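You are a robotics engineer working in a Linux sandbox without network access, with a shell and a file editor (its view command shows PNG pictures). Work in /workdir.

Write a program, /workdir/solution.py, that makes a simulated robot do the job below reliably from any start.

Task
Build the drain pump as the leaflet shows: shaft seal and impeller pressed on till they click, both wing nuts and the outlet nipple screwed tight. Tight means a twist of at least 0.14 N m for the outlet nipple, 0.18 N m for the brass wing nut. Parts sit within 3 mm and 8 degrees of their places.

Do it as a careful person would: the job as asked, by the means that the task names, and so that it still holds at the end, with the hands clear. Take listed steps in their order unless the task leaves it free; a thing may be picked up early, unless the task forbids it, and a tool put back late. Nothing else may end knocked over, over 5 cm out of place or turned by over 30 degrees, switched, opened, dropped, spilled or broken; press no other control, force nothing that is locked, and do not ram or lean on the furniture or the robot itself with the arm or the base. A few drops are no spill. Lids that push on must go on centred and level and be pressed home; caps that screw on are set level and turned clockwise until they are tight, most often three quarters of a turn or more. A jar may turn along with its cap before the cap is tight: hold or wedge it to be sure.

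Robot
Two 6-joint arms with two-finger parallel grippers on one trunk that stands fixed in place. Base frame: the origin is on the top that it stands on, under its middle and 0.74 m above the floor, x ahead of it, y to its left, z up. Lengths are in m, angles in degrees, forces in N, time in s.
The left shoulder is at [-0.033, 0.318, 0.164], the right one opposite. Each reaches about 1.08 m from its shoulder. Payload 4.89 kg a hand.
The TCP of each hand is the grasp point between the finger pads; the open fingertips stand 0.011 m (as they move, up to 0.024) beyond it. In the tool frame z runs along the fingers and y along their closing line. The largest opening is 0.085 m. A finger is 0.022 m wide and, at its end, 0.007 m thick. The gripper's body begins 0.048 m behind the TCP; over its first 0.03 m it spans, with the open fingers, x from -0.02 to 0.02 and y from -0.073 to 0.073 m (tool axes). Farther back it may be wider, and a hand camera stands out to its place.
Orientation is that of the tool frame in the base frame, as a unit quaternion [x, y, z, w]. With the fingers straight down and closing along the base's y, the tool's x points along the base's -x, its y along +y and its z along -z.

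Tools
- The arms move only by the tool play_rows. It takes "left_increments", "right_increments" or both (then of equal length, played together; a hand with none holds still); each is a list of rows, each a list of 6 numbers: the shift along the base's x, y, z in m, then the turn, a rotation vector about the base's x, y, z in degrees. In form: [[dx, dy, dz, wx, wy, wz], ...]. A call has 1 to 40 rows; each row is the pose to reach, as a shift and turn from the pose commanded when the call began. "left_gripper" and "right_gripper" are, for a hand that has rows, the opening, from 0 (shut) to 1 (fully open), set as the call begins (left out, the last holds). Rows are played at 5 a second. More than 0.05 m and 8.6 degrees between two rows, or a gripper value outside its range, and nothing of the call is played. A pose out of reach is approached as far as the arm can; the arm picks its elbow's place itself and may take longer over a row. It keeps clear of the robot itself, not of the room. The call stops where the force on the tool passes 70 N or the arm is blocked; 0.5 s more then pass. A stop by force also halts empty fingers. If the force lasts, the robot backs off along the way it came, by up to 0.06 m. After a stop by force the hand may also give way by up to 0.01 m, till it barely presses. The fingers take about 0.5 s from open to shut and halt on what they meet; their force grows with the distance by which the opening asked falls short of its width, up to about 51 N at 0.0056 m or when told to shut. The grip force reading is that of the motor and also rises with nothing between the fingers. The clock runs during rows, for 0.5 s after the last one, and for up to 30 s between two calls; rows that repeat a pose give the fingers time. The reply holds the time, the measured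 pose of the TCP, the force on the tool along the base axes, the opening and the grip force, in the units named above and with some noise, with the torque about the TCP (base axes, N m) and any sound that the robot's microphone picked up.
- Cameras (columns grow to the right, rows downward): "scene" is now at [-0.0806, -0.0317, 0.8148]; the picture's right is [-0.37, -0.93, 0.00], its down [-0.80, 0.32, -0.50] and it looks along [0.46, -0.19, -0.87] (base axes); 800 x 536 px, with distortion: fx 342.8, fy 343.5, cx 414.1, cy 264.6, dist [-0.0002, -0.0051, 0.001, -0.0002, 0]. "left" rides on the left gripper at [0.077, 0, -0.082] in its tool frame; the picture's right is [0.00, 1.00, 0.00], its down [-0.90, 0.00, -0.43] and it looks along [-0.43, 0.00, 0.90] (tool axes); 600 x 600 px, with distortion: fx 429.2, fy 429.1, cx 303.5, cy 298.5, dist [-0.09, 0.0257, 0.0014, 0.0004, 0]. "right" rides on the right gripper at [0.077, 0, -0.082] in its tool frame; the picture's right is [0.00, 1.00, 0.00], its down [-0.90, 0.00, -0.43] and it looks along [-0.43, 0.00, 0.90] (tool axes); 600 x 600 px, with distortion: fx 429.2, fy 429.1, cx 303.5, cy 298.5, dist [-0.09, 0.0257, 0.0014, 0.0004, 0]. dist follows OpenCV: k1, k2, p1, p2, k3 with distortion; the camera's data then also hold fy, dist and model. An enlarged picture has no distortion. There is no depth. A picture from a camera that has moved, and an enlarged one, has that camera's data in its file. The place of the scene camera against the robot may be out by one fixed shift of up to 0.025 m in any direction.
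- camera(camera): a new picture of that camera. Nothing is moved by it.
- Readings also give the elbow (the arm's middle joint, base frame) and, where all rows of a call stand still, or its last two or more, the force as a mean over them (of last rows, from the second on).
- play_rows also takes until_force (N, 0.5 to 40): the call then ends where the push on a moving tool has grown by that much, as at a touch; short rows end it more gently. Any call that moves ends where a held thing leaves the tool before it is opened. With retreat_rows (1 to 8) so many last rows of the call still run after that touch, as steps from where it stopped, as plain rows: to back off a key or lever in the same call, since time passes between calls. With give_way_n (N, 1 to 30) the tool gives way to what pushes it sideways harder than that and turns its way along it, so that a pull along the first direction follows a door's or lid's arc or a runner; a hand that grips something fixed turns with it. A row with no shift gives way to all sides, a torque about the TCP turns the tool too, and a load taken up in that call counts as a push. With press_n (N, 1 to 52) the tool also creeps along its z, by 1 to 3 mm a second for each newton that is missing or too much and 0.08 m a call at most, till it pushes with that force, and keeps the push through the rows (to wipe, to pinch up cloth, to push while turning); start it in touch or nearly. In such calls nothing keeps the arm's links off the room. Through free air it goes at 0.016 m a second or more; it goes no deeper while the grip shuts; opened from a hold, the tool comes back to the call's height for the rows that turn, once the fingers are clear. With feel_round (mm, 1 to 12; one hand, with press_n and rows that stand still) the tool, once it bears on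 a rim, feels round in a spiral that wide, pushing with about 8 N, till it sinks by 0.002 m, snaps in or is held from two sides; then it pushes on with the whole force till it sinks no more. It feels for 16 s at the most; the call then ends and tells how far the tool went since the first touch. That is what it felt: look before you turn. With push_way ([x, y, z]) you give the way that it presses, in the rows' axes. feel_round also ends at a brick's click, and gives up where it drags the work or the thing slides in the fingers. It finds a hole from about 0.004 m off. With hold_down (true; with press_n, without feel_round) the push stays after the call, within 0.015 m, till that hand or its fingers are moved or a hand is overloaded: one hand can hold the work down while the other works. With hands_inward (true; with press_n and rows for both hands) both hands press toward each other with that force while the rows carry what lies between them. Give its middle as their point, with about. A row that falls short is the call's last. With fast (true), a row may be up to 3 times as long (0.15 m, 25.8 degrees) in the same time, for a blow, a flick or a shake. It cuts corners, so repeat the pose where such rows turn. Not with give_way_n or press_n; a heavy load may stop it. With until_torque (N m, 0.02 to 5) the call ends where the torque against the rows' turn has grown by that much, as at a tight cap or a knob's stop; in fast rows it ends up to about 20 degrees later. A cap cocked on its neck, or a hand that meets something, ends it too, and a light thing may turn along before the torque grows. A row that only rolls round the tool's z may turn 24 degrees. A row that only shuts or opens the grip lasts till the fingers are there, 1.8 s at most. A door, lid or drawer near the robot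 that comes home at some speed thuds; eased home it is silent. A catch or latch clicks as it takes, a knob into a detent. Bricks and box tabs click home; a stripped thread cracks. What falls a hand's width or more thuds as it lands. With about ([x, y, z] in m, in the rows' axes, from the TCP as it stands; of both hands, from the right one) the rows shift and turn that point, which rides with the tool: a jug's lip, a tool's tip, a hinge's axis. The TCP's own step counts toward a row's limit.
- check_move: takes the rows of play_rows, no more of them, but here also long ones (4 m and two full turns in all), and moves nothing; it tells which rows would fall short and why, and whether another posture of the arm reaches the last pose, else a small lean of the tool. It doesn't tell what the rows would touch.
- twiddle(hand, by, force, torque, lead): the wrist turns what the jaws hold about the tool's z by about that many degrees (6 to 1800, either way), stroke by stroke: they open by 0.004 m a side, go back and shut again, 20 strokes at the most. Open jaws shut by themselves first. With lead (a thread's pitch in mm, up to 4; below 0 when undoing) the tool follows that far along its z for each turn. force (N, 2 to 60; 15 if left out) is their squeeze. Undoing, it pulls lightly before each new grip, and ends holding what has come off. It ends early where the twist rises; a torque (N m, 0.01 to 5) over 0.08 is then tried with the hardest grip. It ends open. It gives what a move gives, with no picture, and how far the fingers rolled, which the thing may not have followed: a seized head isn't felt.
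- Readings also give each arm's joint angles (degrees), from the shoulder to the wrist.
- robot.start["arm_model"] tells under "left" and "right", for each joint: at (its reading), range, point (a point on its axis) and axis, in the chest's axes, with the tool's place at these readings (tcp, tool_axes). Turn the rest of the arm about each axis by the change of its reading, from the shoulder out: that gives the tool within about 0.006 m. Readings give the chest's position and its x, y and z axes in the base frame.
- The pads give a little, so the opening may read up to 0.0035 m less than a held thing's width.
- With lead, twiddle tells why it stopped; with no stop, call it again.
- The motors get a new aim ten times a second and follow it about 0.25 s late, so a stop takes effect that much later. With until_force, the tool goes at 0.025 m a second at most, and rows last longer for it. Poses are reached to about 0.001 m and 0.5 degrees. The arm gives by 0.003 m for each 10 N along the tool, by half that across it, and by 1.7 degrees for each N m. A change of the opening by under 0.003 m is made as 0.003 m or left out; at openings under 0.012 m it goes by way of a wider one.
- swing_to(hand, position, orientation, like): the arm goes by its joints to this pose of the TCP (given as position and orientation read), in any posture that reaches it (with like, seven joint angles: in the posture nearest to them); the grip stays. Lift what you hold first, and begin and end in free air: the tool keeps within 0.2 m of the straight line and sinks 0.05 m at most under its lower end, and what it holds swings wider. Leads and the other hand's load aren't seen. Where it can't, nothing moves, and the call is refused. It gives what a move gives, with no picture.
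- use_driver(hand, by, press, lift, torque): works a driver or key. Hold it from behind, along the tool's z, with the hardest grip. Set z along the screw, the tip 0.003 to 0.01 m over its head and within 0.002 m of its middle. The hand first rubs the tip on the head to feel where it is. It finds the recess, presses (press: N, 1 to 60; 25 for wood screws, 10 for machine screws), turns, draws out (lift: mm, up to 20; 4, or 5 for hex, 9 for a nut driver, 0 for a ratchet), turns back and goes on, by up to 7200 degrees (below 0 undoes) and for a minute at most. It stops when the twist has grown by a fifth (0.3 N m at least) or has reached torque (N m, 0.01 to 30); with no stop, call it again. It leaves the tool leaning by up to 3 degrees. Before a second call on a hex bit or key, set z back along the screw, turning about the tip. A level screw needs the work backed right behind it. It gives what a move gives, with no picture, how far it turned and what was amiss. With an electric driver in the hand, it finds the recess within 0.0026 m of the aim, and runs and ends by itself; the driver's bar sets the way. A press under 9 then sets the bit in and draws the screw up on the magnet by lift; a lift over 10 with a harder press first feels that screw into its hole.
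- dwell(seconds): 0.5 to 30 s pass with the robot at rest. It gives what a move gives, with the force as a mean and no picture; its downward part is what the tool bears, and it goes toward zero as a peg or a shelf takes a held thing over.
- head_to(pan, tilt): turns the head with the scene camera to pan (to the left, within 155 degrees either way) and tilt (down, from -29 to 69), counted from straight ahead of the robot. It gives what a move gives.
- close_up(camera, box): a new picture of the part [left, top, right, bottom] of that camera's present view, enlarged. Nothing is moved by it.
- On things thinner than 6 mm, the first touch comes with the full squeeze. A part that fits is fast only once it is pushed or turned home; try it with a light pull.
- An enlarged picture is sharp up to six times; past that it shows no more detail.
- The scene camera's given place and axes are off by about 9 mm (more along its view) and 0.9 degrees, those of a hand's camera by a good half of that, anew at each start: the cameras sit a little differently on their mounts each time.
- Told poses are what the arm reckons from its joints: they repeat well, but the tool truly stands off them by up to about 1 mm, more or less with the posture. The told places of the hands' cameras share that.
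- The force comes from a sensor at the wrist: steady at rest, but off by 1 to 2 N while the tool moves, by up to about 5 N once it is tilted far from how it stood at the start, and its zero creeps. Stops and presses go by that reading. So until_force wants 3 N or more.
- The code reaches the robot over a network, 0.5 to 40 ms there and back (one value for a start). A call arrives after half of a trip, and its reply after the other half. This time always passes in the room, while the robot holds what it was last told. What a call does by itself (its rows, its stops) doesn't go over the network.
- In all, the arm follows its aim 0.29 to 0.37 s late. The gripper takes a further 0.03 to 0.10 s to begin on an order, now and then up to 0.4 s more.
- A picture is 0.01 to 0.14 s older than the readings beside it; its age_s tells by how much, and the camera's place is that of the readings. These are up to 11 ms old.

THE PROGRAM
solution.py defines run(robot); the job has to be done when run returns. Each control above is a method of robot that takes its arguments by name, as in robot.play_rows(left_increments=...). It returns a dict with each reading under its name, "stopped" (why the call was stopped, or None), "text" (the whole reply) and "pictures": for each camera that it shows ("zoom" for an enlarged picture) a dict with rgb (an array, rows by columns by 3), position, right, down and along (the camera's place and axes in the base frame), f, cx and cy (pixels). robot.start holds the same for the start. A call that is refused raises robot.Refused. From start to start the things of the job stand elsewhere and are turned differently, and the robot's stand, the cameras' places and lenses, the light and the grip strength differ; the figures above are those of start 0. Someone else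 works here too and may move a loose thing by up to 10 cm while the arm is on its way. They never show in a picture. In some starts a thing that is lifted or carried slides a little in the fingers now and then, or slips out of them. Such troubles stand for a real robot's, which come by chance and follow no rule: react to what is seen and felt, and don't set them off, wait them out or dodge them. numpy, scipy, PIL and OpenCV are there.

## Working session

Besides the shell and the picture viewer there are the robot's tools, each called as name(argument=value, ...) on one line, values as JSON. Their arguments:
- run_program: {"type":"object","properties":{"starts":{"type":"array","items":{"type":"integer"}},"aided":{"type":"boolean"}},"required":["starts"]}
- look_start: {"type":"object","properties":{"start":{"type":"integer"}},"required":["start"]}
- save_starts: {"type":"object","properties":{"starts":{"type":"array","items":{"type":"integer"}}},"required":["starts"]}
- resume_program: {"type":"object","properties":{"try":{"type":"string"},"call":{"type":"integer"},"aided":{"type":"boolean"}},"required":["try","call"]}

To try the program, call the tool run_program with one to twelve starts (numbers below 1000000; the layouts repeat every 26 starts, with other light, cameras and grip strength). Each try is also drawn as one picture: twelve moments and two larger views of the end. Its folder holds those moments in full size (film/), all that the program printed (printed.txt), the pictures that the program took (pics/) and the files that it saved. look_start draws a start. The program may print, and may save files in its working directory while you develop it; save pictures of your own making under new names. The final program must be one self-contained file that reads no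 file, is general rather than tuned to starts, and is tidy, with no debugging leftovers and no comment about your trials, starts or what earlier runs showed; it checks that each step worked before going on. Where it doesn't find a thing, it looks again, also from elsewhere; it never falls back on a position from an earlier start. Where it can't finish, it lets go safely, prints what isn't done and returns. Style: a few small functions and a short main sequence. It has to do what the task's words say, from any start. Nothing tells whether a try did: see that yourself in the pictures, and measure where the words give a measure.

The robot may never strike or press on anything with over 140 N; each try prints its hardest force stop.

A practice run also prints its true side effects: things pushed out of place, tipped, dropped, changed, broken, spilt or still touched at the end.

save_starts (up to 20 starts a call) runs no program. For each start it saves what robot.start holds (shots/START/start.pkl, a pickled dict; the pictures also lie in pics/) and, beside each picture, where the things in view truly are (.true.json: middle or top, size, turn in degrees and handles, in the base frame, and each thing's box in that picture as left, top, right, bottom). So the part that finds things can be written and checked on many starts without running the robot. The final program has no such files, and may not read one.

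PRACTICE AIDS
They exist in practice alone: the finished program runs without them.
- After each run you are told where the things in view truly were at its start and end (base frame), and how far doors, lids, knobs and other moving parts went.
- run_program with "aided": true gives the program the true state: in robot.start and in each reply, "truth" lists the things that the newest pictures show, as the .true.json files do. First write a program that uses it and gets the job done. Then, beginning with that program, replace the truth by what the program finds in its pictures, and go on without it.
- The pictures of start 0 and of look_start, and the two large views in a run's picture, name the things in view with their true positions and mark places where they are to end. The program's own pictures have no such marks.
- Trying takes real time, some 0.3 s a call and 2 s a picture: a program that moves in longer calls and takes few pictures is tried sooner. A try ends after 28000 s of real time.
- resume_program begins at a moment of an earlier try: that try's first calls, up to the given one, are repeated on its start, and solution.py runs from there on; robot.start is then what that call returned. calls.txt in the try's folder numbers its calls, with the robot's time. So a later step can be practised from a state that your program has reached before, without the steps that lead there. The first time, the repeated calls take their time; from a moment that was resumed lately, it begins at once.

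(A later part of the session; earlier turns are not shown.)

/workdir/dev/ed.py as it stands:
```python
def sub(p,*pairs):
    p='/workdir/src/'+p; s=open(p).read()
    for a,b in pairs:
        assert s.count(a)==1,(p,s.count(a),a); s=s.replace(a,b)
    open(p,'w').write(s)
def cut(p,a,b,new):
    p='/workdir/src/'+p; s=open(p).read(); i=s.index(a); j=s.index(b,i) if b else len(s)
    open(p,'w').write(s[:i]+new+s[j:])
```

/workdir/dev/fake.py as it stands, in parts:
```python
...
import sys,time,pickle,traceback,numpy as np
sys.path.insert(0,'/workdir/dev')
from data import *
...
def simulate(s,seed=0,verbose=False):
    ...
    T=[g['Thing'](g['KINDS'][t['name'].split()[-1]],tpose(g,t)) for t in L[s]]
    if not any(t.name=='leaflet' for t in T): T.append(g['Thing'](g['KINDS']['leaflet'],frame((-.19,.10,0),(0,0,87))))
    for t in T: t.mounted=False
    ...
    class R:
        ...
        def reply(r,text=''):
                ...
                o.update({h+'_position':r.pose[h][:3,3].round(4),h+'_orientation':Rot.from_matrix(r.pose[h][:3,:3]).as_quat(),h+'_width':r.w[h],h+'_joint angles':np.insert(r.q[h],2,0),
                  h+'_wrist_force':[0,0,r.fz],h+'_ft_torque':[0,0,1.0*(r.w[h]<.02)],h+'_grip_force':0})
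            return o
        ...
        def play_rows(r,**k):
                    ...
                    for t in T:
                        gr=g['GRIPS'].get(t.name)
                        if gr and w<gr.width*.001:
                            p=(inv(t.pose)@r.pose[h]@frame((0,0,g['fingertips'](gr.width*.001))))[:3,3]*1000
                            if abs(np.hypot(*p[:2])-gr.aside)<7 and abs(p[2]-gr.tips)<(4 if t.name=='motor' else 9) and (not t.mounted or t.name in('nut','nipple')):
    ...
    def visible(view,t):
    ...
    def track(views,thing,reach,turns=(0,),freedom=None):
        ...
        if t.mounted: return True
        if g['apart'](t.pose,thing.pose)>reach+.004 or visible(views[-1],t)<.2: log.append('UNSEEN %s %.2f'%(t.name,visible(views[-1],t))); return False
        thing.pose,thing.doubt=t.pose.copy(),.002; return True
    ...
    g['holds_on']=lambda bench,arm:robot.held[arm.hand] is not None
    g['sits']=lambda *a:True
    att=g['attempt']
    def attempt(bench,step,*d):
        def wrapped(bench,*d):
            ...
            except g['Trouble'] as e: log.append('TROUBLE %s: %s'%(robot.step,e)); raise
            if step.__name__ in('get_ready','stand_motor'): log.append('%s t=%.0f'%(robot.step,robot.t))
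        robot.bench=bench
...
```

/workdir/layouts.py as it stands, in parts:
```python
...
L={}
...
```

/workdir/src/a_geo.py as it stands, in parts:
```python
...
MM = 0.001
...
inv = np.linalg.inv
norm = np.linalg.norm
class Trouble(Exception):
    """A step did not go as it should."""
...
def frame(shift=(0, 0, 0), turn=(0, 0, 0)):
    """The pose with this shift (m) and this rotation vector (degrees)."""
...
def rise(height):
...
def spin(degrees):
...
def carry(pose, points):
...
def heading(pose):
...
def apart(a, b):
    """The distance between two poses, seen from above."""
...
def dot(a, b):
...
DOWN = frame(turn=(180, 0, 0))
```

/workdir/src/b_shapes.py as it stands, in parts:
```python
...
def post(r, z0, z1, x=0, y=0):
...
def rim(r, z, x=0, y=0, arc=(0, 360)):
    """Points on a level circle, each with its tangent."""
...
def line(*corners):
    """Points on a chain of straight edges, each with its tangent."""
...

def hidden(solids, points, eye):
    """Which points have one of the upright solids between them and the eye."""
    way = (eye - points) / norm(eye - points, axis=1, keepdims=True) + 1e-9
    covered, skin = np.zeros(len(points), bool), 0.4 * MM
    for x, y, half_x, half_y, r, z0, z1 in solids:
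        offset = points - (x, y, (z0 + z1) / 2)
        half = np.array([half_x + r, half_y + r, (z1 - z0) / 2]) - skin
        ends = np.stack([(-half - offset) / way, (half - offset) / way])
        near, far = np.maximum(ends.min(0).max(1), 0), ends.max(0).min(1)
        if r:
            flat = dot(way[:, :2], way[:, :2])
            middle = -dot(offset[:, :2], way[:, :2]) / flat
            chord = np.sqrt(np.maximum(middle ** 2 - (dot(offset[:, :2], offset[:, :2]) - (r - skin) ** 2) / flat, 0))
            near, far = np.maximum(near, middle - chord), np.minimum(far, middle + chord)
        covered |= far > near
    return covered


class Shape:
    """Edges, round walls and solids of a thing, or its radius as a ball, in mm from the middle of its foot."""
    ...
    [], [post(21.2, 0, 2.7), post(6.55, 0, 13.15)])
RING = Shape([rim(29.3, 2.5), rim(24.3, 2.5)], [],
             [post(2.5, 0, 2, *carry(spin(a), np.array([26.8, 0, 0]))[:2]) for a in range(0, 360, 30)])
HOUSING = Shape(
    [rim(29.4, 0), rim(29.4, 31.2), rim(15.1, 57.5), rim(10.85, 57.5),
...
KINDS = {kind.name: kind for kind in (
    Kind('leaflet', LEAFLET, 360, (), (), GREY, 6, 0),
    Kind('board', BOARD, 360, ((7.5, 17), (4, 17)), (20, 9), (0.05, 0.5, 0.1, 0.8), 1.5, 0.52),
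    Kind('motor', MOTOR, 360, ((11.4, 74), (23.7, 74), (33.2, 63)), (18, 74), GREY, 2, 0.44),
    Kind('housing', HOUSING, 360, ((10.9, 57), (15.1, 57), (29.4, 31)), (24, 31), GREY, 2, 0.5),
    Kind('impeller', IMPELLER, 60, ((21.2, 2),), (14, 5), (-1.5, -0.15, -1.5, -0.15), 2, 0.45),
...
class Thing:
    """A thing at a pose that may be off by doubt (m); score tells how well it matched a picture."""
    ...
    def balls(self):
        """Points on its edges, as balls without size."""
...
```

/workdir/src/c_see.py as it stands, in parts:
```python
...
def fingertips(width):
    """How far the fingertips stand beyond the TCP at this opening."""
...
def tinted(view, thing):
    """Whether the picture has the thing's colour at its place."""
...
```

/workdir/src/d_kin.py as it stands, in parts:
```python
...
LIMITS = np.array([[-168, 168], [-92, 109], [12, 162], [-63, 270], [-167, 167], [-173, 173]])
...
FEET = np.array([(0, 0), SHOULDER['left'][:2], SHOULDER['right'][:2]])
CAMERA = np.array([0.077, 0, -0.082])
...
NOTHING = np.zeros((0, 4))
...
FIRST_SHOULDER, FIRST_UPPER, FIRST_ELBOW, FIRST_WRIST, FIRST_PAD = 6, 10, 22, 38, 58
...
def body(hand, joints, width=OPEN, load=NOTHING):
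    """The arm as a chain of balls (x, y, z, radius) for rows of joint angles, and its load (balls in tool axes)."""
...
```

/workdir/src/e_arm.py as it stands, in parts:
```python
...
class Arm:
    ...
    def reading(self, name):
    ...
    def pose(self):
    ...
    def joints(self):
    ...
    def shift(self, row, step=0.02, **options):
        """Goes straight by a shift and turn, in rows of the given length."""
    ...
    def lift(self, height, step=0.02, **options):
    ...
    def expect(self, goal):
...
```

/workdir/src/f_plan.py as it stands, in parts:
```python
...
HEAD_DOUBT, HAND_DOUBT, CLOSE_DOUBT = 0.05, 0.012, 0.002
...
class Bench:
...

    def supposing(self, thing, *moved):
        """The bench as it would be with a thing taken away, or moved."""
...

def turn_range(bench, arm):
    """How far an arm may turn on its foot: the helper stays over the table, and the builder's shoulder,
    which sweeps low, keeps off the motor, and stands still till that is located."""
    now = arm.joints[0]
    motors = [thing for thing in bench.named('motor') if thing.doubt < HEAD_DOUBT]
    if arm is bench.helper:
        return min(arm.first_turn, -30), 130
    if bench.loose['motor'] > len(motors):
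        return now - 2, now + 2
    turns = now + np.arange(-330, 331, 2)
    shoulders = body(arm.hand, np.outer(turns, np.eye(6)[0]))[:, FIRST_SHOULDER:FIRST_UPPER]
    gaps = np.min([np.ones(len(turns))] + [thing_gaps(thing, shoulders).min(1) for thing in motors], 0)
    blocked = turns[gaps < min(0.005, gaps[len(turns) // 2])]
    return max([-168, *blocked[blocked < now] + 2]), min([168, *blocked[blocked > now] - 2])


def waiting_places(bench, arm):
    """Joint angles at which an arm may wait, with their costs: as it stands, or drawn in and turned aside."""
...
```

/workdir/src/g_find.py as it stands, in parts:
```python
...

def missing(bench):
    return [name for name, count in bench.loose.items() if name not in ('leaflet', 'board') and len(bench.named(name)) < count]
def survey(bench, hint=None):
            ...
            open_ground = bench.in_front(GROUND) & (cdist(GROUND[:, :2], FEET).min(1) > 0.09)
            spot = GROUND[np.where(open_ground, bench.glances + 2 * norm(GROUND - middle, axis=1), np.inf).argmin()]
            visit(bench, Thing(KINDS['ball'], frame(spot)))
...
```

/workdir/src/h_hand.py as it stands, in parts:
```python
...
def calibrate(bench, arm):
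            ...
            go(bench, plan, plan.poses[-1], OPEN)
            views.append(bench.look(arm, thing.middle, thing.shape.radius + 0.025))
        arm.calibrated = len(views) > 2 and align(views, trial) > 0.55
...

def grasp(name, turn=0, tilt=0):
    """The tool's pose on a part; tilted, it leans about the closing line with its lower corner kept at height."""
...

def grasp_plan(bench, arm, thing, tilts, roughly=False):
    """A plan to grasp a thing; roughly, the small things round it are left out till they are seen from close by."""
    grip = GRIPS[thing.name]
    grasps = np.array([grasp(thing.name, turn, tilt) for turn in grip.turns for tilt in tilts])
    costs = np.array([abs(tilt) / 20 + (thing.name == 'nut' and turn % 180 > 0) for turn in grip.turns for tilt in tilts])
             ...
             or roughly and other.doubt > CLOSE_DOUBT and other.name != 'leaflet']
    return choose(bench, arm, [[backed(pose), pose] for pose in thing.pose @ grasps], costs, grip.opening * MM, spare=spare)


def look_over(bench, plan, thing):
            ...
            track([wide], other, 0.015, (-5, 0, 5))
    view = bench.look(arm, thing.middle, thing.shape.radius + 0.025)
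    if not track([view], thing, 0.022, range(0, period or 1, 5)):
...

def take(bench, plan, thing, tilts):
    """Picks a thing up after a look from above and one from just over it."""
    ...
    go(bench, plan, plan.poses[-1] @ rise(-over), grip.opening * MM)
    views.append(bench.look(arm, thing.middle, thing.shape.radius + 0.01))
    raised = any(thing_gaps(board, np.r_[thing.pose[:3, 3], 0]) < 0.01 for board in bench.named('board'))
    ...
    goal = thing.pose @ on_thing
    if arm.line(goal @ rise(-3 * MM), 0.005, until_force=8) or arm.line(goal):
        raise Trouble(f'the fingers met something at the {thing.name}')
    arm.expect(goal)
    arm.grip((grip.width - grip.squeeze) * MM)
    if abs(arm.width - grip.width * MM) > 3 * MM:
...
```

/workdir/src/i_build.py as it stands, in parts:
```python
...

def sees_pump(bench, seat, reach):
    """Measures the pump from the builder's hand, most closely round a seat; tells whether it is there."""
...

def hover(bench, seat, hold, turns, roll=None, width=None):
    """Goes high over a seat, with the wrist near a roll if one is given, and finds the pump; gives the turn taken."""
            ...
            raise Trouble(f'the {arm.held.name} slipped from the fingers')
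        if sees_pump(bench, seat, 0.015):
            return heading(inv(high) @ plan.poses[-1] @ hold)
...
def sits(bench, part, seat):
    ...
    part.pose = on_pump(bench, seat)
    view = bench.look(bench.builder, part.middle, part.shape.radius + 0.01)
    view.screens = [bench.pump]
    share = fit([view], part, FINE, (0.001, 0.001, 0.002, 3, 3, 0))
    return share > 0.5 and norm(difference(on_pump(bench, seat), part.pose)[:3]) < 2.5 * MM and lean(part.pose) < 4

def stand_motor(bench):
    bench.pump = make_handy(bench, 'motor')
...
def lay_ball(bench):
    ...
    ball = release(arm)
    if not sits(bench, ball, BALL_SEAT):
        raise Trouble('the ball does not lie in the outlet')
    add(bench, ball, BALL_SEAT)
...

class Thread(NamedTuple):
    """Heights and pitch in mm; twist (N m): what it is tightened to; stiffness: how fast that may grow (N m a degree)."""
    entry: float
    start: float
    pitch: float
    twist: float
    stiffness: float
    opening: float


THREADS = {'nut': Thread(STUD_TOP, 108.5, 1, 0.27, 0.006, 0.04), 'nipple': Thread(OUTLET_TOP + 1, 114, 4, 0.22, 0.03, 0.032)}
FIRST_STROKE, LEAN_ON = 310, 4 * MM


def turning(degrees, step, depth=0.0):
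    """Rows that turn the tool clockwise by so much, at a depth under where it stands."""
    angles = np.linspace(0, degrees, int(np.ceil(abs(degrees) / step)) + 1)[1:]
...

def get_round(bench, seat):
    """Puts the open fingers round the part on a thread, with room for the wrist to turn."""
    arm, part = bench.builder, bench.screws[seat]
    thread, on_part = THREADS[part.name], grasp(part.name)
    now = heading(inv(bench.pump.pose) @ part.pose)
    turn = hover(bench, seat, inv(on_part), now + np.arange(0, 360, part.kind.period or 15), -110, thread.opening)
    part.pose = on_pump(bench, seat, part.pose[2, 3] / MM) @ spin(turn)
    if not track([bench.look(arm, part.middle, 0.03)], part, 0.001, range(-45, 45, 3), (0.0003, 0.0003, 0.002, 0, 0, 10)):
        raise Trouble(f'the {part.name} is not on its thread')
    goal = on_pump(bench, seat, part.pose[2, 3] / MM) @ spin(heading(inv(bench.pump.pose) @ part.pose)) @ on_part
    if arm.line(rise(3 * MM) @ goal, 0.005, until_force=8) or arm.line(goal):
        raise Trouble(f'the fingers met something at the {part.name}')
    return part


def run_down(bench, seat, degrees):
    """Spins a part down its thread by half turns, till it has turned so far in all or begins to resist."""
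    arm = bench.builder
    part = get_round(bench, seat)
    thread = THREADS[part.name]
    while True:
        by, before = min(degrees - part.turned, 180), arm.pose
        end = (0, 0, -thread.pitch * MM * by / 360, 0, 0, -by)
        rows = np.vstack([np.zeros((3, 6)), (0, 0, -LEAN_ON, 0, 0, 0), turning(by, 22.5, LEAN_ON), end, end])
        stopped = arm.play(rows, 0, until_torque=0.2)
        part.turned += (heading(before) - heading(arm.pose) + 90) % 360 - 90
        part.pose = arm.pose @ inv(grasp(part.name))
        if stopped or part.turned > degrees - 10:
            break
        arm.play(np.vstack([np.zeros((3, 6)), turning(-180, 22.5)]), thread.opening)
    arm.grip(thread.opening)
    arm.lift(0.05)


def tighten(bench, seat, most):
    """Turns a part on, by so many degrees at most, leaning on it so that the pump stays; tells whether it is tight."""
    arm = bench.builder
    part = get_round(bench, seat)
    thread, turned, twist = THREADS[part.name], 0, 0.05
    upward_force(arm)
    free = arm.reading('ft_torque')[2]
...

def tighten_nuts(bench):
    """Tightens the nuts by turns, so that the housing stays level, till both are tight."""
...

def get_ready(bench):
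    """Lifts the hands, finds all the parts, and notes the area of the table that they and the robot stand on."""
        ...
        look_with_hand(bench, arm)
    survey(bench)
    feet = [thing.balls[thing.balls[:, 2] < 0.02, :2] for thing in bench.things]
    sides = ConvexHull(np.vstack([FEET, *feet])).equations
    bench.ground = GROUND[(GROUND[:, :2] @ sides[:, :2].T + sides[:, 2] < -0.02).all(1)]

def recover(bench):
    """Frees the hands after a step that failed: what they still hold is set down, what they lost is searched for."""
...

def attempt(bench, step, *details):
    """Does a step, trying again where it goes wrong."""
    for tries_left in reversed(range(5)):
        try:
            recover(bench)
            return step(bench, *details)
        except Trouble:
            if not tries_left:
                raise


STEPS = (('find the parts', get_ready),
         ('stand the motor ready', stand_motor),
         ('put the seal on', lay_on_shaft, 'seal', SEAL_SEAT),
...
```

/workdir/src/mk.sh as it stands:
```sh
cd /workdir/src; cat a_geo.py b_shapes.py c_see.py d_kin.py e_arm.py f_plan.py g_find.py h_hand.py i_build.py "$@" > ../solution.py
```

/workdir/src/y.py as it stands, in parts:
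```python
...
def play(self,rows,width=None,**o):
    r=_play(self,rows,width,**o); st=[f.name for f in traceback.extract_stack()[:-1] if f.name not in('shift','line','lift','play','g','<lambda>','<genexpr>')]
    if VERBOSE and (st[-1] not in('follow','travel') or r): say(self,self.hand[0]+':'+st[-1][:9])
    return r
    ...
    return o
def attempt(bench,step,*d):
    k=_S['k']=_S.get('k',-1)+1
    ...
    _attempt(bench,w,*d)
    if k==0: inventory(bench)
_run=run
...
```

```bash
cd /workdir && python3 - <<'EOF'
import sys; sys.path.insert(0,'/workdir/dev')
from ed import *
cut('b_shapes.py','def hidden(','class Shape:','''def hidden(solids, points, eye):
    """Which points have one of the upright solids between them and the eye."""
    x, y, half_x, half_y, r, z0, z1 = solids.T
    way, skin = ((eye - points) / norm(eye - points, axis=1, keepdims=True) + 1e-9)[:, None], 0.4 * MM
    offset = points[:, None] - np.c_[x, y, (z0 + z1) / 2]
    half = np.c_[half_x + r, half_y + r, (z1 - z0) / 2] - skin
    ends = np.stack([(-half - offset) / way, (half - offset) / way])
    near, far = np.maximum(ends.min(0).max(2), 0), ends.max(0).min(2)
    way, offset = way[..., :2], offset[..., :2]
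    middle = -dot(offset, way) / dot(way, way)
    chord = np.sqrt(np.maximum(middle ** 2 - (dot(offset, offset) - (r - skin) ** 2) / dot(way, way), 0))
    chord[:, r == 0] = np.inf
    return (np.minimum(far, middle + chord) > np.maximum(near, middle - chord)).any(1)


''')
cut('b_shapes.py','RING = Shape','HOUSING = ','''RING = Shape([rim(r, z)[::2] for r in (24.2, 29.15) for z in (0.8, 4.4)], [],
             [post(2.5, 0, 4.4, x, y) for x, y in rim(26.7, 0)[::2, :2]])
''')
cut('h_hand.py','def grasp(','def grasp_plan','''def grasp(grip, turn=0, tilt=0):
    """The tool's pose on a part; tilted, it leans about the closing line with its lower corner kept at height."""
    return (spin(turn) @ frame((0, grip.aside * MM, (grip.tips + 6 * abs(np.sin(np.radians(tilt)))) * MM)) @ DOWN
            @ frame(turn=(0, tilt, 0)) @ frame((5 * MM * np.sign(tilt), 0, -fingertips(grip.width * MM))))


''')
sub('h_hand.py',("grasp(thing.name, turn, tilt)","grasp(grip, turn, tilt)"),
("""    if arm.line(goal @ rise(-3 * MM), 0.005, until_force=8) or arm.line(goal):
        raise Trouble(f'the fingers met something at the {thing.name}')
    arm.expect(goal)
""","""    reach_round(arm, thing, goal)
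"""),
("def take(",'''def reach_round(arm, thing, goal):
    """Lowers the open fingers round a thing, feeling for anything in their way."""
    last = np.r_[3 * MM * goal[:3, 2], 0, 0, 0]
    if arm.line(goal @ rise(-3 * MM), 0.005, until_force=8) or arm.shift(last):
        raise Trouble(f'the fingers met something at the {thing.name}')
    arm.expect(goal)


def take('''))
cut('i_build.py','def sees_pump(','def hover(','''def sees_pump(bench, seat, reach, turns=(0,)):
    """Measures the pump from the builder's hand, most closely round a seat; tells whether it is there."""
    arm = bench.builder
    views = [bench.look(arm, on_pump(bench, seat)[:3, 3], 0.045), bench.look(arm)]
    for view in views:
        view.screens = [arm.held] if arm.held else []
    return track(views, bench.pump, reach, turns)


''')
sub('i_build.py',("sees_pump(bench, seat, 0.015)","sees_pump(bench, seat, 0.02, range(-20, 21, 2))"),
("""    if not sits(bench, ball, BALL_SEAT):
""","""    ball.pose = on_pump(bench, BALL_SEAT, BALL_SEAT[2] + 7)
    if not tinted(bench.look(arm, ball.middle, 0.02), ball):
"""))
cut('i_build.py','class Thread(','def turning','''class Thread(NamedTuple):
    """In mm: the heights at which the part first touches and at which it rests on the thread, and the pitch.
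    twist (N m) is what it is tightened to, by this grip."""
    entry: float
    start: float
    pitch: float
    twist: float
    grip: Grip


THREADS = {'nut': Thread(STUD_TOP, 108.5, 1, 0.26, Grip(11.2, 2.8, 38)),
           'nipple': Thread(OUTLET_TOP + 1, 114, 4, 0.24, Grip(8, 33.8, 44))}
FIRST_STROKE = 310


''')
cut('i_build.py','def get_round','def tighten_nuts','''def get_round(bench, seat):
    """Puts the open fingers round the part on a thread, with room for the wrist to turn."""
    arm, part = bench.builder, bench.screws[seat]
    grip = THREADS[part.name].grip
    turns = heading(inv(bench.pump.pose) @ part.pose) + np.arange(0, 360, part.kind.period or 15)
    turn = hover(bench, seat, inv(grasp(grip)), turns, -110, grip.opening * MM)
    part.pose = on_pump(bench, seat, part.pose[2, 3] / MM) @ spin(turn)
    views = [bench.look(arm, part.middle, 0.03)]
    if not track(views, part, 0.001, range(-36, 37, 3), (0.0003, 0.0003, 0.002, 0, 0, 10)):
        raise Trouble(f'the {part.name} is not on its thread')
    turn = heading(inv(bench.pump.pose) @ part.pose) if part.kind.period else turn
    reach_round(arm, part, on_pump(bench, seat, part.pose[2, 3] / MM) @ spin(turn) @ grasp(grip))
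    return part


def let_go_of(arm, part):
    grip = THREADS[part.name].grip
    part.pose = arm.pose @ inv(grasp(grip))
    arm.grip(grip.opening * MM)
    arm.lift(0.045)


def run_down(bench, seat, degrees):
    """Spins a part down its thread by half turns, till it has turned so far in all or begins to resist."""
    arm, lean_on = bench.builder, 4 * MM
    part = get_round(bench, seat)
    thread = THREADS[part.name]
    while True:
        by, before = min(degrees - part.turned, 180), arm.pose
        end = (0, 0, -thread.pitch * MM * by / 360, 0, 0, -by)
        rows = np.vstack([np.zeros((3, 6)), (0, 0, -lean_on, 0, 0, 0), turning(by, 22.5, lean_on), end, end])
        stopped = arm.play(rows, 0, until_torque=0.2)
        part.turned += (heading(before) - heading(arm.pose) + 90) % 360 - 90
        if stopped or part.turned > degrees - 10:
            return let_go_of(arm, part)
        arm.play(np.vstack([np.zeros((3, 6)), turning(-180, 22.5)]), thread.grip.opening * MM)


def tighten(bench, seat, most):
    """Turns a part on, by so many degrees at most, leaning on it so that the pump stays; tells whether it is tight."""
    arm, lean_on = bench.builder, 7 * MM
    part = get_round(bench, seat)
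    target, turned, twist = THREADS[part.name].twist, 0, 0.0
    upward_force(arm)
    free = arm.reading('ft_torque')[2]
    arm.grip(0)
    arm.lift(-lean_on)
    while twist < target and turned < most:
        step = np.clip(90 * (target - twist), 4, 20) if turned else 4
        rows = turning(step, 10)
        arm.play(np.vstack([rows, rows[-1], rows[-1]]))
        turned, twist = turned + step, arm.reading('ft_torque')[2] - free
    arm.play([(0, 0, 0, 0, 0, 8 * twist)] * 2)
    arm.lift(lean_on)
    let_go_of(arm, part)
    return twist >= target


''')
cut('i_build.py','def attempt(','STEPS =','''def attempt(bench, step, *details):
    """Does a step, trying again where it goes wrong."""
    for tries in range(5):
        try:
            if tries:
                recover(bench)
            return step(bench, *details)
        except Trouble as trouble:
            last = trouble
    raise last


''')
sub('i_build.py',("def stand_motor(bench):","def stand_motor(bench):"))
sub('y.py',("""    if VERBOSE and (st""","""    if VERBOSE and st[-1] not in ('grip','upward_force') and (st"""))
EOF
sed -i "s/^                            p=(inv(t.pose)@r.pose\[h\]/                            p=(inv(t.pose)@r.pose[h]/; s/gr=g\['GRIPS'\].get(t.name)/gr=g['THREADS'][t.name].grip if t.mounted and t.name in g['THREADS'] else g['GRIPS'].get(t.name)/; s/g\['sits'\]=lambda \*a:True/g['sits']=g['tinted']=lambda *a:True/; s/1.0\*(r.w\[h\]<.02)/1.0*(r.held[h] is not None)/; s/frame((-.19,.10,0),(0,0,87))/frame((-.174,.079,0),(0,0,85))/" dev/fake.py; sh dev/fk.sh 4 10 8 11
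```

```text
L4 t=28 pics=35 cpu=46 motor [0.216, 0.003] r=0.45 turns {'left': [-39, -39], 'right': [40, 40]} {}
    TROUBLE get_ready: the left arm has no free way; TROUBLE get_ready: the left arm has no free way; TROUBLE get_ready: the left arm has no free way; TROUBLE get_ready: the left arm has no free way; TROUBLE get_ready: the left arm has no free way; Gave up: the left arm has no free way. Not done: find the parts; stand the motor ready; put the seal on; press
L10 t=29 pics=35 cpu=35 motor [0.197, 0.079] r=0.52 turns {'left': [-37, -37], 'right': [35, 35]} {}
    TROUBLE get_ready: the left arm has no free way; TROUBLE get_ready: the left arm has no free way; TROUBLE get_ready: the left arm has no free way; TROUBLE get_ready: the left arm has no free way; TROUBLE get_ready: the left arm has no free way; Gave up: the left arm has no free way. Not done: find the parts; stand the motor ready; put the seal on; press
L8 t=987 pics=185 cpu=26 motor [0.173, -0.295] r=0.17 turns {'left': [15, 130], 'right': [-59, 156]} {}
    TROUBLE get_ready: found no housing; TROUBLE get_ready: found no housing; get_ready t=399; cal on motor 4 views, vis 1.0; take motor by left tilt 0; put motor [0.17 0.18] by left; cal on motor 4 views, vis 1.0; stand_motor t=471; take seal by right tilt 35; put seal [ 0.35 -0.39] by right; UNSEEN nut 0.00
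L11 t=441 pics=89 cpu=10 motor [0.141, -0.276] r=0.17 turns {'left': [37, 130], 'right': [-4, 120]} {}
    get_ready t=37; cal on motor 4 views, vis 1.0; take motor by left tilt 0; put motor [ 0.17 -0.09] by left; cal on motor 4 views, vis 1.0; stand_motor t=104; take seal by right tilt 24; put seal [0.08 0.21] by right; take impeller by right tilt 12; put impeller [-0.07 -0.15] by right; UNSEEN ball 0.00; take ring by left tilt 0; put ring [-0.01  0.18] by left; UNSEEN nut 0.00; TROUBLE start_thread('nut',): the nut was not under the hand; UNSEEN nut 0.00; TROUBLE start_thread('nut',): the nut was not under the hand; UNSEEN nut 0.00; TROUBLE start_thread('nut',): the nut was not under the hand; UNSEEN nut 0.00; TROUBLE start_thread('nut',): the nut was not under the hand; UNSEEN nut 0.00; TROUBLE start_thread('nut',): the nut was not under the hand; Gave up: the nut was not under the hand. Not done: start the second wing nut; run the second wing nut down; ti
```

```bash
cd /workdir && cat > dev/t.py <<'EOF'
import sys; sys.path.insert(0,'/workdir/dev')
import fake, numpy as np
from data import *
np.set_printoptions(precision=3,suppress=True,linewidth=170)
olib=fake.lib
def lib2(*a):
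    g=olib(*a); r=g['route']
    def route(bench,arm,goal,width):
        try: return r(bench,arm,goal,width)
        except g['Trouble']:
            other=bench.other(arm)
            print(arm.hand,'from',arm.joints.round(),'to',goal.round(),'other',other.joints.round(),[(t.name,t.pose[:2,3].round(2),t.doubt) for t in bench.things if t.name in('leaflet','motor')])
            P=np.linspace(arm.joints,goal,9); B=g['body'](arm.hand,P,width,arm.load)
            lw=g['leeway'](B,bench.things); og=g['ball_gaps'](B,other.balls)-.03
            print(' leeway',lw.min(1),lw.argmin(1)); print(' other',og.min(1),og.argmin(1)); sys.exit()
    g['route']=route; return g
fake.lib=lib2
fake.simulate(int(sys.argv[1]))
EOF
python3 dev/t.py 4; python3 dev/t.py 10; python3 - <<'EOF'
import sys; sys.path.insert(0,'/workdir/dev')
from data import *
for s in (4,10,8):
    print(s,[(t['name'].split()[-1],t['centre'][:2],t['yaw']) for t in L[s]])
EOF
```

```text
left from [-39. -15.  97.  81.  90. -39.] to [105. -25.  95.  70.  90.   0.] other [40.  7. 76. 83. 90. 41.] [('leaflet', array([-0.17,  0.08]), 0.05), ('motor', array([0.23, 0.01]), 0.05)]
 leeway [ 0.073  0.06   0.06   0.035 -0.004 -0.03  -0.019  0.02   0.068] [9 9 9 9 9 9 9 9 9]
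 other [0.211 0.205 0.085 0.023 0.01  0.049 0.138 0.207 0.259] [25 54 54 56 51 55 55 38 38]
left from [-37. -16.  97.  81.  90. -37.] to [105. -25.  95.  70.  90.   0.] other [35. 15. 66. 82. 90. 35.] [('leaflet', array([-0.17,  0.08]), 0.05), ('motor', array([0.21, 0.08]), 0.05)]
 leeway [ 0.064  0.064  0.075  0.032 -0.006 -0.03  -0.018  0.021  0.068] [9 9 8 9 9 9 9 9 9]
 other [0.284 0.192 0.1   0.071 0.069 0.129 0.182 0.236 0.315] [25 54 54 54 51 55 50 50 38]
4 [('motor', [0.216, 0.003], 109.0), ('ring', [-0.047, -0.217], 86.0), ('housing', [0.008, 0.147], -113.0), ('ball', [0.139, -0.119], -85.0), ('seal', [0.132, 0.116], 4.0), ('impeller', [0.078, -0.182], 168.0), ('nut', [0.031, 0.283], -79.0), ('nut', [0.194, 0.14], 52.0), ('nipple', [0.126, 0.213], 129.0)]
10 [('motor', [0.197, 0.079], -93.0), ('ring', [-0.034, -0.263], 53.0), ('housing', [0.167, 0.303], -104.0), ('ball', [0.105, -0.037], -38.0), ('seal', [0.273, -0.132], 167.0), ('impeller', [0.174, -0.097], 59.0), ('nut', [0.096, 0.016], 97.0), ('nut', [0.044, 0.282], 162.0), ('nipple', [0.067, 0.127], -49.0)]
8 [('motor', [0.173, -0.295], -38.0), ('ring', [0.16, -0.012], -48.0), ('ball', [0.283, -0.208], 155.0), ('impeller', [0.377, -0.263], -51.0), ('nipple', [0.471, -0.394], 142.0), ('leaflet', [0.466, -0.087], -43.0), ('board', [0.18, -0.035], -48.0), ('housing', [0.564, -0.693], -89.0), ('nut', [0.359, -0.527], 141.0), ('seal', [0.027, -0.29], 139.0), ('nut', [0.329, -0.61], 169.0)]
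```

```bash
cd /workdir && python3 - <<'EOF'
import sys; sys.path.insert(0,'/workdir/dev')
from ed import *
cut('f_plan.py','def turn_range(','def waiting_places','''def turn_range(bench, arm):
    """How far an arm may turn on its foot. Its shoulder, which sweeps low, keeps off the tall things;
    the builder's stands still till the motor is located, and the helper stays over the table."""
    now = arm.joints[0]
    if arm is bench.builder and bench.loose['motor'] > sum(thing.doubt < HEAD_DOUBT for thing in bench.named('motor')):
        return now - 2, now + 2
    low, high = LIMITS[0] if arm is bench.builder else (min(arm.first_turn, -30), 130)
    turns = now + np.arange(-330, 331, 2)
    shoulders = body(arm.hand, np.outer(turns, np.eye(6)[0]))[:, FIRST_SHOULDER:FIRST_UPPER]
    for thing in bench.named('motor') + bench.named('leaflet'):
        gaps = thing_gaps(thing, shoulders).min(1)
        blocked = turns[gaps < min(0.005, gaps[len(turns) // 2])]
        low, high = max([low, *blocked[blocked < now] + 2]), min([high, *blocked[blocked > now] - 2])
    return low, high


''')
sub('f_plan.py',("""    def supposing(""","""    def look_at(self, arm, thing, margin):
        view = self.look(arm, thing.middle, thing.shape.radius + margin)
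        view.screens = [other for other in self.things if other is not thing]
        return view

    def supposing("""))
sub('g_find.py',("bench.glances + 2 * norm(GROUND - middle, axis=1)","bench.glances + norm(GROUND - middle, axis=1)"))
sub('h_hand.py',("views.append(bench.look(arm, thing.middle, thing.shape.radius + 0.025))","views.append(bench.look_at(arm, thing, 0.025))"),
("view = bench.look(arm, thing.middle, thing.shape.radius + 0.025)","view = bench.look_at(arm, thing, 0.025)"),
("views.append(bench.look(arm, thing.middle, thing.shape.radius + 0.01))","views.append(bench.look_at(arm, thing, 0.01))"),
("""    return choose(bench, arm, [[backed(pose), pose] for pose in thing.pose @ grasps], costs, grip.opening * MM, spare=spare)
""","""    options = [[backed(pose), pose] for pose in thing.pose @ grasps]
    sight = np.pad(np.linspace(CAMERA, (0, 0, 0), 8), ((0, 0), (0, 1)))
    plans = (choose(bench, arm, options, costs, grip.opening * MM, load, spare) for load in (sight, NOTHING))
    return next(filter(None, plans), None)
"""))
sub('i_build.py',("""    view = bench.look(bench.builder, part.middle, part.shape.radius + 0.01)
    view.screens = [bench.pump]
    share = fit([view], part,""","""    share = fit([bench.look_at(bench.builder, part, 0.01)], part,"""))
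EOF
python3 - <<'EOF'
s=open('/workdir/dev/fake.py').read()
s=s.replace("or visible(views[-1],t)<.2:","or max(visible(v,t) for v in views)<.2:")
open('/workdir/dev/fake.py','w').write(s)
EOF
sh dev/fk.sh 2>&1 | cut -c1-420
```

```text
L0 t=561 pics=99 cpu=9 motor [0.347, -0.405] r=0.29 turns {'left': [30, 105], 'right': [-74, 69]} {}
    get_ready t=22; cal on motor 4 views, vis 1.0; stand_motor t=38; take seal by right tilt 12; put seal [0.14 0.15] by right; take impeller by right tilt 35; put impeller [0.14 0.15] by right
L1 t=540 pics=100 cpu=9 motor [0.337, -0.413] r=0.28 turns {'left': [0, 28], 'right': [-74, 59]} {}
    get_ready t=21; cal on motor 4 views, vis 1.0; stand_motor t=36; take impeller by right tilt 24; put impeller [ 0.23 -0.18] by right; take nipple by right tilt 12; put nipple [ 0.26 -0.21] by right
L2 t=631 pics=109 cpu=12 motor [0.311, -0.342] r=0.26 turns {'left': [0, 45], 'right': [-98, 100]} {}
    get_ready t=27; cal on motor 4 views, vis 1.0; stand_motor t=43; take seal by right tilt 24; put seal [ 0.14 -0.12] by right; UNSEEN impeller 0.00; take impeller by right tilt 12; put impeller [ 0.23 -0.18] by right; take nut by right tilt 12; put nut [ 0.38 -0.54] by right; take ball by right tilt 35; put ball [ 0.17 -0.15] by right; take nipple by right tilt 35; put nipple [ 0.38 -0.54] by right
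L3 t=607 pics=103 cpu=13 motor [0.257, -0.524] r=0.22 turns {'left': [15, 120], 'right': [-95, 71]} {}
    get_ready t=24; cal on motor 4 views, vis 1.0; take motor by right tilt 0; put motor [0.17 0.18] by right; stand_motor t=78; take seal by right tilt 12; put seal [ 0.44 -0.39] by right; take impeller by right tilt 12; put impeller [ 0.32 -0.24] by right
L4 t=547 pics=103 cpu=9 motor [0.216, 0.003] r=0.45 turns {'left': [-39, 120], 'right': [40, 93]} {}
    get_ready t=23; cal on motor 4 views, vis 1.0; stand_motor t=38; take impeller by right tilt 12; put impeller [ 0.17 -0.15] by right; take ring by right tilt 12; put ring [0.11 0.12] by right; take housing by right tilt 12; put housing [0.05 0.21] by right
L5 t=605 pics=105 cpu=12 motor [0.297, -0.376] r=0.24 turns {'left': [38, 105], 'right': [-51, 62]} {}
    get_ready t=23; cal on motor 4 views, vis 1.0; take motor by right tilt 0; put motor [0.23 0.12] by right; stand_motor t=62; take seal by right tilt 12; put seal [ 0.23 -0.06] by right; take impeller by right tilt 24; put impeller [ 0.29 -0.24] by right; take ring by right tilt 12; put ring [ 0.17 -0.15] by right
L6 t=510 pics=95 cpu=8 motor [0.298, -0.252] r=0.29 turns {'left': [0, 42], 'right': [-34, 75]} {}
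    get_ready t=13; cal on motor 4 views, vis 1.0; stand_motor t=31; UNSEEN ball 0.12; take impeller by right tilt 12; put impeller [0.2  0.09] by right; UNSEEN ball 0.00
L7 t=486 pics=91 cpu=7 motor [0.347, -0.416] r=0.29 turns {'left': [0, 37], 'right': [-53, 58]} {}
    get_ready t=9; cal on motor 4 views, vis 1.0; stand_motor t=28; UNSEEN nut 0.00
L8 t=520 pics=126 cpu=25 motor [0.173, -0.295] r=0.17 turns {'left': [15, 130], 'right': [-7, 118]} {}
    TROUBLE get_ready: found no housing; TROUBLE get_ready: found no housing; TROUBLE get_ready: found no housing; CRASH Traceback (most recent call last):
  File "/workdir/dev/fake.py", line 110, in simulate
    try: g['run'](robot)
         ~~~~~~~~^^^^^^^
  File "i_build", line 327, in run
  File "/workdir/dev/fake.py", line 107, in attempt
    return att(bench,wrapped,*d)
  File "i_build", line 298, in attempt
  File "/workdir/dev/fake.py", line 103, in wrapped
    try: step(bench,*d)
         ~~~~^^^^^^^^^^
  File "i_build", line 270, in get_ready
  File "f_plan", line 213, in wake
  File "e_arm", line 53, in lift
  File "e_arm", line 50, in shift
  File "e_arm", line 38, in play
  File "/workdir/dev/fake.py", line 62, in play_rows
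    assert np.isfinite(q).all(),('unreachable',h,r.step,r.q[h].round(),p[:3,3])
           ~~~~~~~~~~~~~~~~~~^^
AssertionError: ('unreachable', 'left', 'get_ready', array([ 61.,  59.,  18., 106.,  83., -12.]), array([ 0.37828181, -0.48978421,  0.33119614]))

L9 t=536 pics=97 cpu=8 motor [0.327, -0.36] r=0.27 turns {'left': [0, 40], 'right': [-27, 60]} {}
    get_ready t=9; cal on motor 4 views, vis 1.0; stand_motor t=29; UNSEEN board 0.14; take impeller by right tilt 12; put impeller [ 0.26 -0.18] by right; take ball by right tilt 12; put ball [0.2  0.06] by right
L10 t=579 pics=109 cpu=12 motor [0.197, 0.079] r=0.52 turns {'left': [-37, 120], 'right': [5, 89]} {}
    get_ready t=38; cal on motor 4 views, vis 1.0; stand_motor t=53; UNSEEN nut 0.00; take ring by right tilt 12; put ring [ 0.17 -0.15] by right; take nut by right tilt 35; put nut [ 0.17 -0.09] by right; take nut by right tilt 35; put nut [0.05 0.21] by right; take ball by right tilt 12; put ball [ 0.17 -0.09] by right
L11 t=690 pics=117 cpu=13 motor [0.141, -0.276] r=0.17 turns {'left': [37, 130], 'right': [-9, 130]} {}
    get_ready t=37; cal on motor 4 views, vis 1.0; take motor by left tilt 0; put motor [ 0.17 -0.09] by left; cal on motor 4 views, vis 1.0; stand_motor t=104; take seal by right tilt 24; put seal [0.08 0.21] by right; take impeller by right tilt 12; put impeller [-0.07 -0.15] by right; UNSEEN ball 0.00; take ring by left tilt 0; put ring [-0.01  0.18] by left; take nut by right tilt 35; put nut [ 0.35 -0.33] by rig
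L12 t=580 pics=103 cpu=10 motor [0.245, -0.417] r=0.19 turns {'left': [15, 90], 'right': [-49, 105]} {}
    get_ready t=24; cal on motor 4 views, vis 1.0; take motor by left tilt 0; put motor [ 0.32 -0.3 ] by left; cal on motor 4 views, vis 1.0; stand_motor t=90; take ball by right tilt 12; put ball [0.2 0. ] by right
L13 t=609 pics=108 cpu=12 motor [0.225, -0.172] r=0.30 turns {'left': [42, 130], 'right': [-74, 105]} {}
    get_ready t=22; cal on motor 4 views, vis 1.0; stand_motor t=36; cal on motor 4 views, vis 1.0; take nut by left tilt 0; put nut [ 0.35 -0.3 ] by left; UNSEEN nipple 0.00; take ball by left tilt 0; put ball [ 0.35 -0.3 ] by left; take nipple by right tilt 24; put nipple [ 0.35 -0.39] by right
L14 t=563 pics=99 cpu=9 motor [0.379, -0.487] r=0.33 turns {'left': [30, 37], 'right': [-75, 73]} {}
    get_ready t=25; cal on motor 4 views, vis 1.0; stand_motor t=45; take impeller by right tilt 12; put impeller [ 0.29 -0.21] by right; take ball by right tilt 24; put ball [ 0.17 -0.15] by right
L15 t=571 pics=100 cpu=9 motor [0.296, -0.278] r=0.28 turns {'left': [28, 90], 'right': [-47, 59]} {}
    get_ready t=29; cal on motor 4 views, vis 1.0; stand_motor t=42; take seal by right tilt 35; put seal [ 0.2  -0.15] by right; UNSEEN nut 0.00; take nipple by right tilt 24; put nipple [ 0.35 -0.45] by right
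L16 t=569 pics=102 cpu=10 motor [0.379, -0.539] r=0.34 turns {'left': [0, 34], 'right': [-93, 79]} {}
    get_ready t=19; cal on motor 4 views, vis 1.0; stand_motor t=35; take seal by right tilt 12; put seal [ 0.35 -0.24] by right; take impeller by right tilt 35; put impeller [0.2  0.03] by right; UNSEEN board 0.16; take nut by right tilt 12; put nut [ 0.35 -0.27] by right
L17 t=587 pics=101 cpu=11 motor [0.256, -0.409] r=0.20 turns {'left': [35, 130], 'right': [-53, 105]} {}
    get_ready t=10; cal on motor 4 views, vis 1.0; take motor by left tilt 0; put motor [0.17 0.18] by left; cal on motor 4 views, vis 1.0; stand_motor t=77; take impeller by right tilt 24; put impeller [ 0.2  -0.15] by right
L18 t=612 pics=102 cpu=15 motor [0.227, -0.313] r=0.20 turns {'left': [-15, 105], 'right': [-35, 120]} {}
    get_ready t=15; cal on motor 4 views, vis 1.0; take motor by left tilt 0; put motor [0.23 0.12] by left; cal on motor 4 views, vis 1.0; stand_motor t=92; take impeller by right tilt 12; put impeller [ 0.29 -0.24] by right
L19 t=642 pics=108 cpu=14 motor [0.213, -0.339] r=0.17 turns {'left': [38, 105], 'right': [-42, 120]} {}
    get_ready t=22; cal on motor 4 views, vis 1.0; cal on motor 4 views, vis 1.0; take motor by left tilt 0; put motor [0.23 0.12] by left; stand_motor t=86; take impeller by right tilt 24; put impeller [ 0.26 -0.21] by right; take nut by right tilt 12; put nut [ 0.35 -0.39] by right; take ball by right tilt 24; put ball [ 0.35 -0.45] by right
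L20 t=547 pics=99 cpu=11 motor [0.322, -0.326] r=0.28 turns {'left': [41, 105], 'right': [-74, 61]} {}
    get_ready t=23; cal on motor 4 views, vis 1.0; stand_motor t=38; take impeller by right tilt 12; put impeller [0.23 0.09] by right; take nut by right tilt 24; put nut [ 0.35 -0.54] by right
L21 t=629 pics=107 cpu=13 motor [0.246, -0.392] r=0.19 turns {'left': [-15, 68], 'right': [-65, 157]} {}
    get_ready t=28; cal on motor 4 views, vis 1.0; take motor by left tilt 0; put motor [0.26 0.12] by left; cal on motor 4 views, vis 1.0; stand_motor t=98; take seal by right tilt 12; put seal [ 0.29 -0.21] by right; take impeller by right tilt 24; put impeller [ 0.29 -0.24] by right
L22 t=560 pics=98 cpu=9 motor [0.319, -0.353] r=0.27 turns {'left': [39, 90], 'right': [-52, 56]} {}
    get_ready t=17; cal on motor 4 views, vis 1.0; stand_motor t=37; UNSEEN ring 0.10; take seal by right tilt 12; put seal [0.2  0.03] by right; take impeller by right tilt 24; put impeller [0.2  0.03] by right
L23 t=546 pics=99 cpu=9 motor [0.354, -0.29] r=0.32 turns {'left': [0, 38], 'right': [-74, 56]} {}
    get_ready t=17; cal on motor 4 views, vis 1.0; stand_motor t=35; take seal by right tilt 12; put seal [ 0.53 -0.36] by right; UNSEEN housing 0.07; take impeller by right tilt 35; put impeller [0.2  0.03] by right; UNSEEN nipple 0.07
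L24 t=526 pics=97 cpu=9 motor [0.341, -0.311] r=0.30 turns {'left': [15, 42], 'right': [-57, 67]} {}
    get_ready t=10; cal on motor 4 views, vis 1.0; stand_motor t=28; take seal by right tilt 24; put seal [ 0.35 -0.51] by right; UNSEEN ball 0.00; take nut by right tilt 12; put nut [ 0.35 -0.48] by right
L25 t=617 pics=109 cpu=11 motor [0.218, -0.371] r=0.17 turns {'left': [29, 105], 'right': [-44, 119]} {}
    get_ready t=17; cal on motor 4 views, vis 1.0; take motor by left tilt 12; put motor [ 0.35 -0.33] by left; cal on motor 4 views, vis 1.0; stand_motor t=80; take seal by right tilt 12; put seal [ 0.47 -0.48] by right; take impeller by right tilt 35; put impeller [0.2  0.06] by right; take ball by right tilt 12; put ball [0.2  0.03] by right
```

```bash
cd /workdir && python3 - <<'EOF'
import sys; sys.path.insert(0,'/workdir/dev')
from ed import *
cut('g_find.py','def missing(',None,'''def survey(bench, names, looks=30, hint=None):
    """Looks about, first near the hint, till the parts named are found and have been seen from a hand."""
    middle = carry(bench.named('leaflet')[0].pose, np.array([0, -0.3, 0])) if hint is None else hint
    for _ in range(looks):
        vague = sorted((t for t in bench.things if t.doubt > HAND_DOUBT), key=lambda t: t.name not in ('motor', 'leaflet'))
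        if vague and bench.named('motor'):
            visit(bench, vague[0])
            if vague[0].doubt > HAND_DOUBT and vague[0].name == 'leaflet':
                vague[0].doubt = HAND_DOUBT
            elif vague[0].doubt > HAND_DOUBT:
                bench.things.remove(vague[0])
        elif any(len(bench.named(name)) < bench.loose[name] for name in names):
            open_ground = bench.in_front(GROUND) & (cdist(GROUND[:, :2], FEET).min(1) > 0.09)
            spot = GROUND[np.where(open_ground, bench.glances + norm(GROUND - middle, axis=1), np.inf).argmin()]
            visit(bench, Thing(KINDS['ball'], frame(spot)))
            bench.glances += 0.5 * (norm(GROUND - spot, axis=1) < 0.07)
        else:
            return


def lose(bench, thing):
    """Forgets where a thing was, and searches for it again."""
    if thing in bench.things:
        bench.things.remove(thing)
    bench.glances[:] = 0
    survey(bench, [thing.name], hint=thing.pose[:3, 3] * (1, 1, 0))

''')
sub('h_hand.py',("""        survey(bench)
        things = sorted(bench.named(name), key=lambda thing: apart(thing.pose, bench.builder.pose))
""","""        survey(bench, [name])
        things = sorted(bench.named(name), key=lambda thing: apart(thing.pose, bench.builder.pose))
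        if not things:
            raise Trouble(f'found no {name}')
"""))
cut('i_build.py','def get_ready','def recover','''def raise_hands(bench):
    for arm in (bench.builder, bench.helper):
        wake(arm)


def find_parts(bench):
    """Finds the parts, and notes the area of the table that they and the robot stand on."""
    look_with_head(bench)
    for arm in (bench.builder, bench.helper):
        look_with_hand(bench, arm)
    survey(bench, GRIPS, looks=14)
    survey(bench, ['motor'])
    feet = [thing.balls[thing.balls[:, 2] < 0.02, :2] for thing in bench.things]
    sides = ConvexHull(np.vstack([FEET, *feet])).equations
    bench.ground = GROUND[(GROUND[:, :2] @ sides[:, :2].T + sides[:, 2] < -0.02).all(1)]


''')
sub('i_build.py',("(('find the parts', get_ready),","(('raise the hands', raise_hands),\n         ('find the parts', find_parts),"))
sub('y.py',("if k==0: inventory","if k==1: inventory"))
EOF
sed -i "s/in('get_ready','stand_motor')/in('find_parts','stand_motor')/" dev/fake.py; sh dev/fk.sh 8 11 | cut -c1-500; sh src/mk.sh x_dbg.py y.py
```

```text
L8 t=678 pics=118 cpu=14 motor [0.173, -0.295] r=0.17 turns {'left': [15, 130], 'right': [-61, 120]} {}
    find_parts t=69; cal on motor 4 views, vis 1.0; take motor by left tilt 0; put motor [0.17 0.18] by left; cal on motor 4 views, vis 1.0; stand_motor t=140; take seal by right tilt 35; put seal [ 0.35 -0.39] by right; UNSEEN nipple 0.16
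L11 t=690 pics=117 cpu=13 motor [0.141, -0.276] r=0.17 turns {'left': [37, 130], 'right': [-9, 130]} {}
    find_parts t=37; cal on motor 4 views, vis 1.0; take motor by left tilt 0; put motor [ 0.17 -0.09] by left; cal on motor 4 views, vis 1.0; stand_motor t=104; take seal by right tilt 24; put seal [0.08 0.21] by right; take impeller by right tilt 12; put impeller [-0.07 -0.15] by right; UNSEEN ball 0.00; take ring by left tilt 0; put ring [-0.01  0.18] by left; take nut by right tilt 35; put nut [ 0.35 -0.33] by right; take ball by right tilt 35; put ball [0.05 0.21] by right
```

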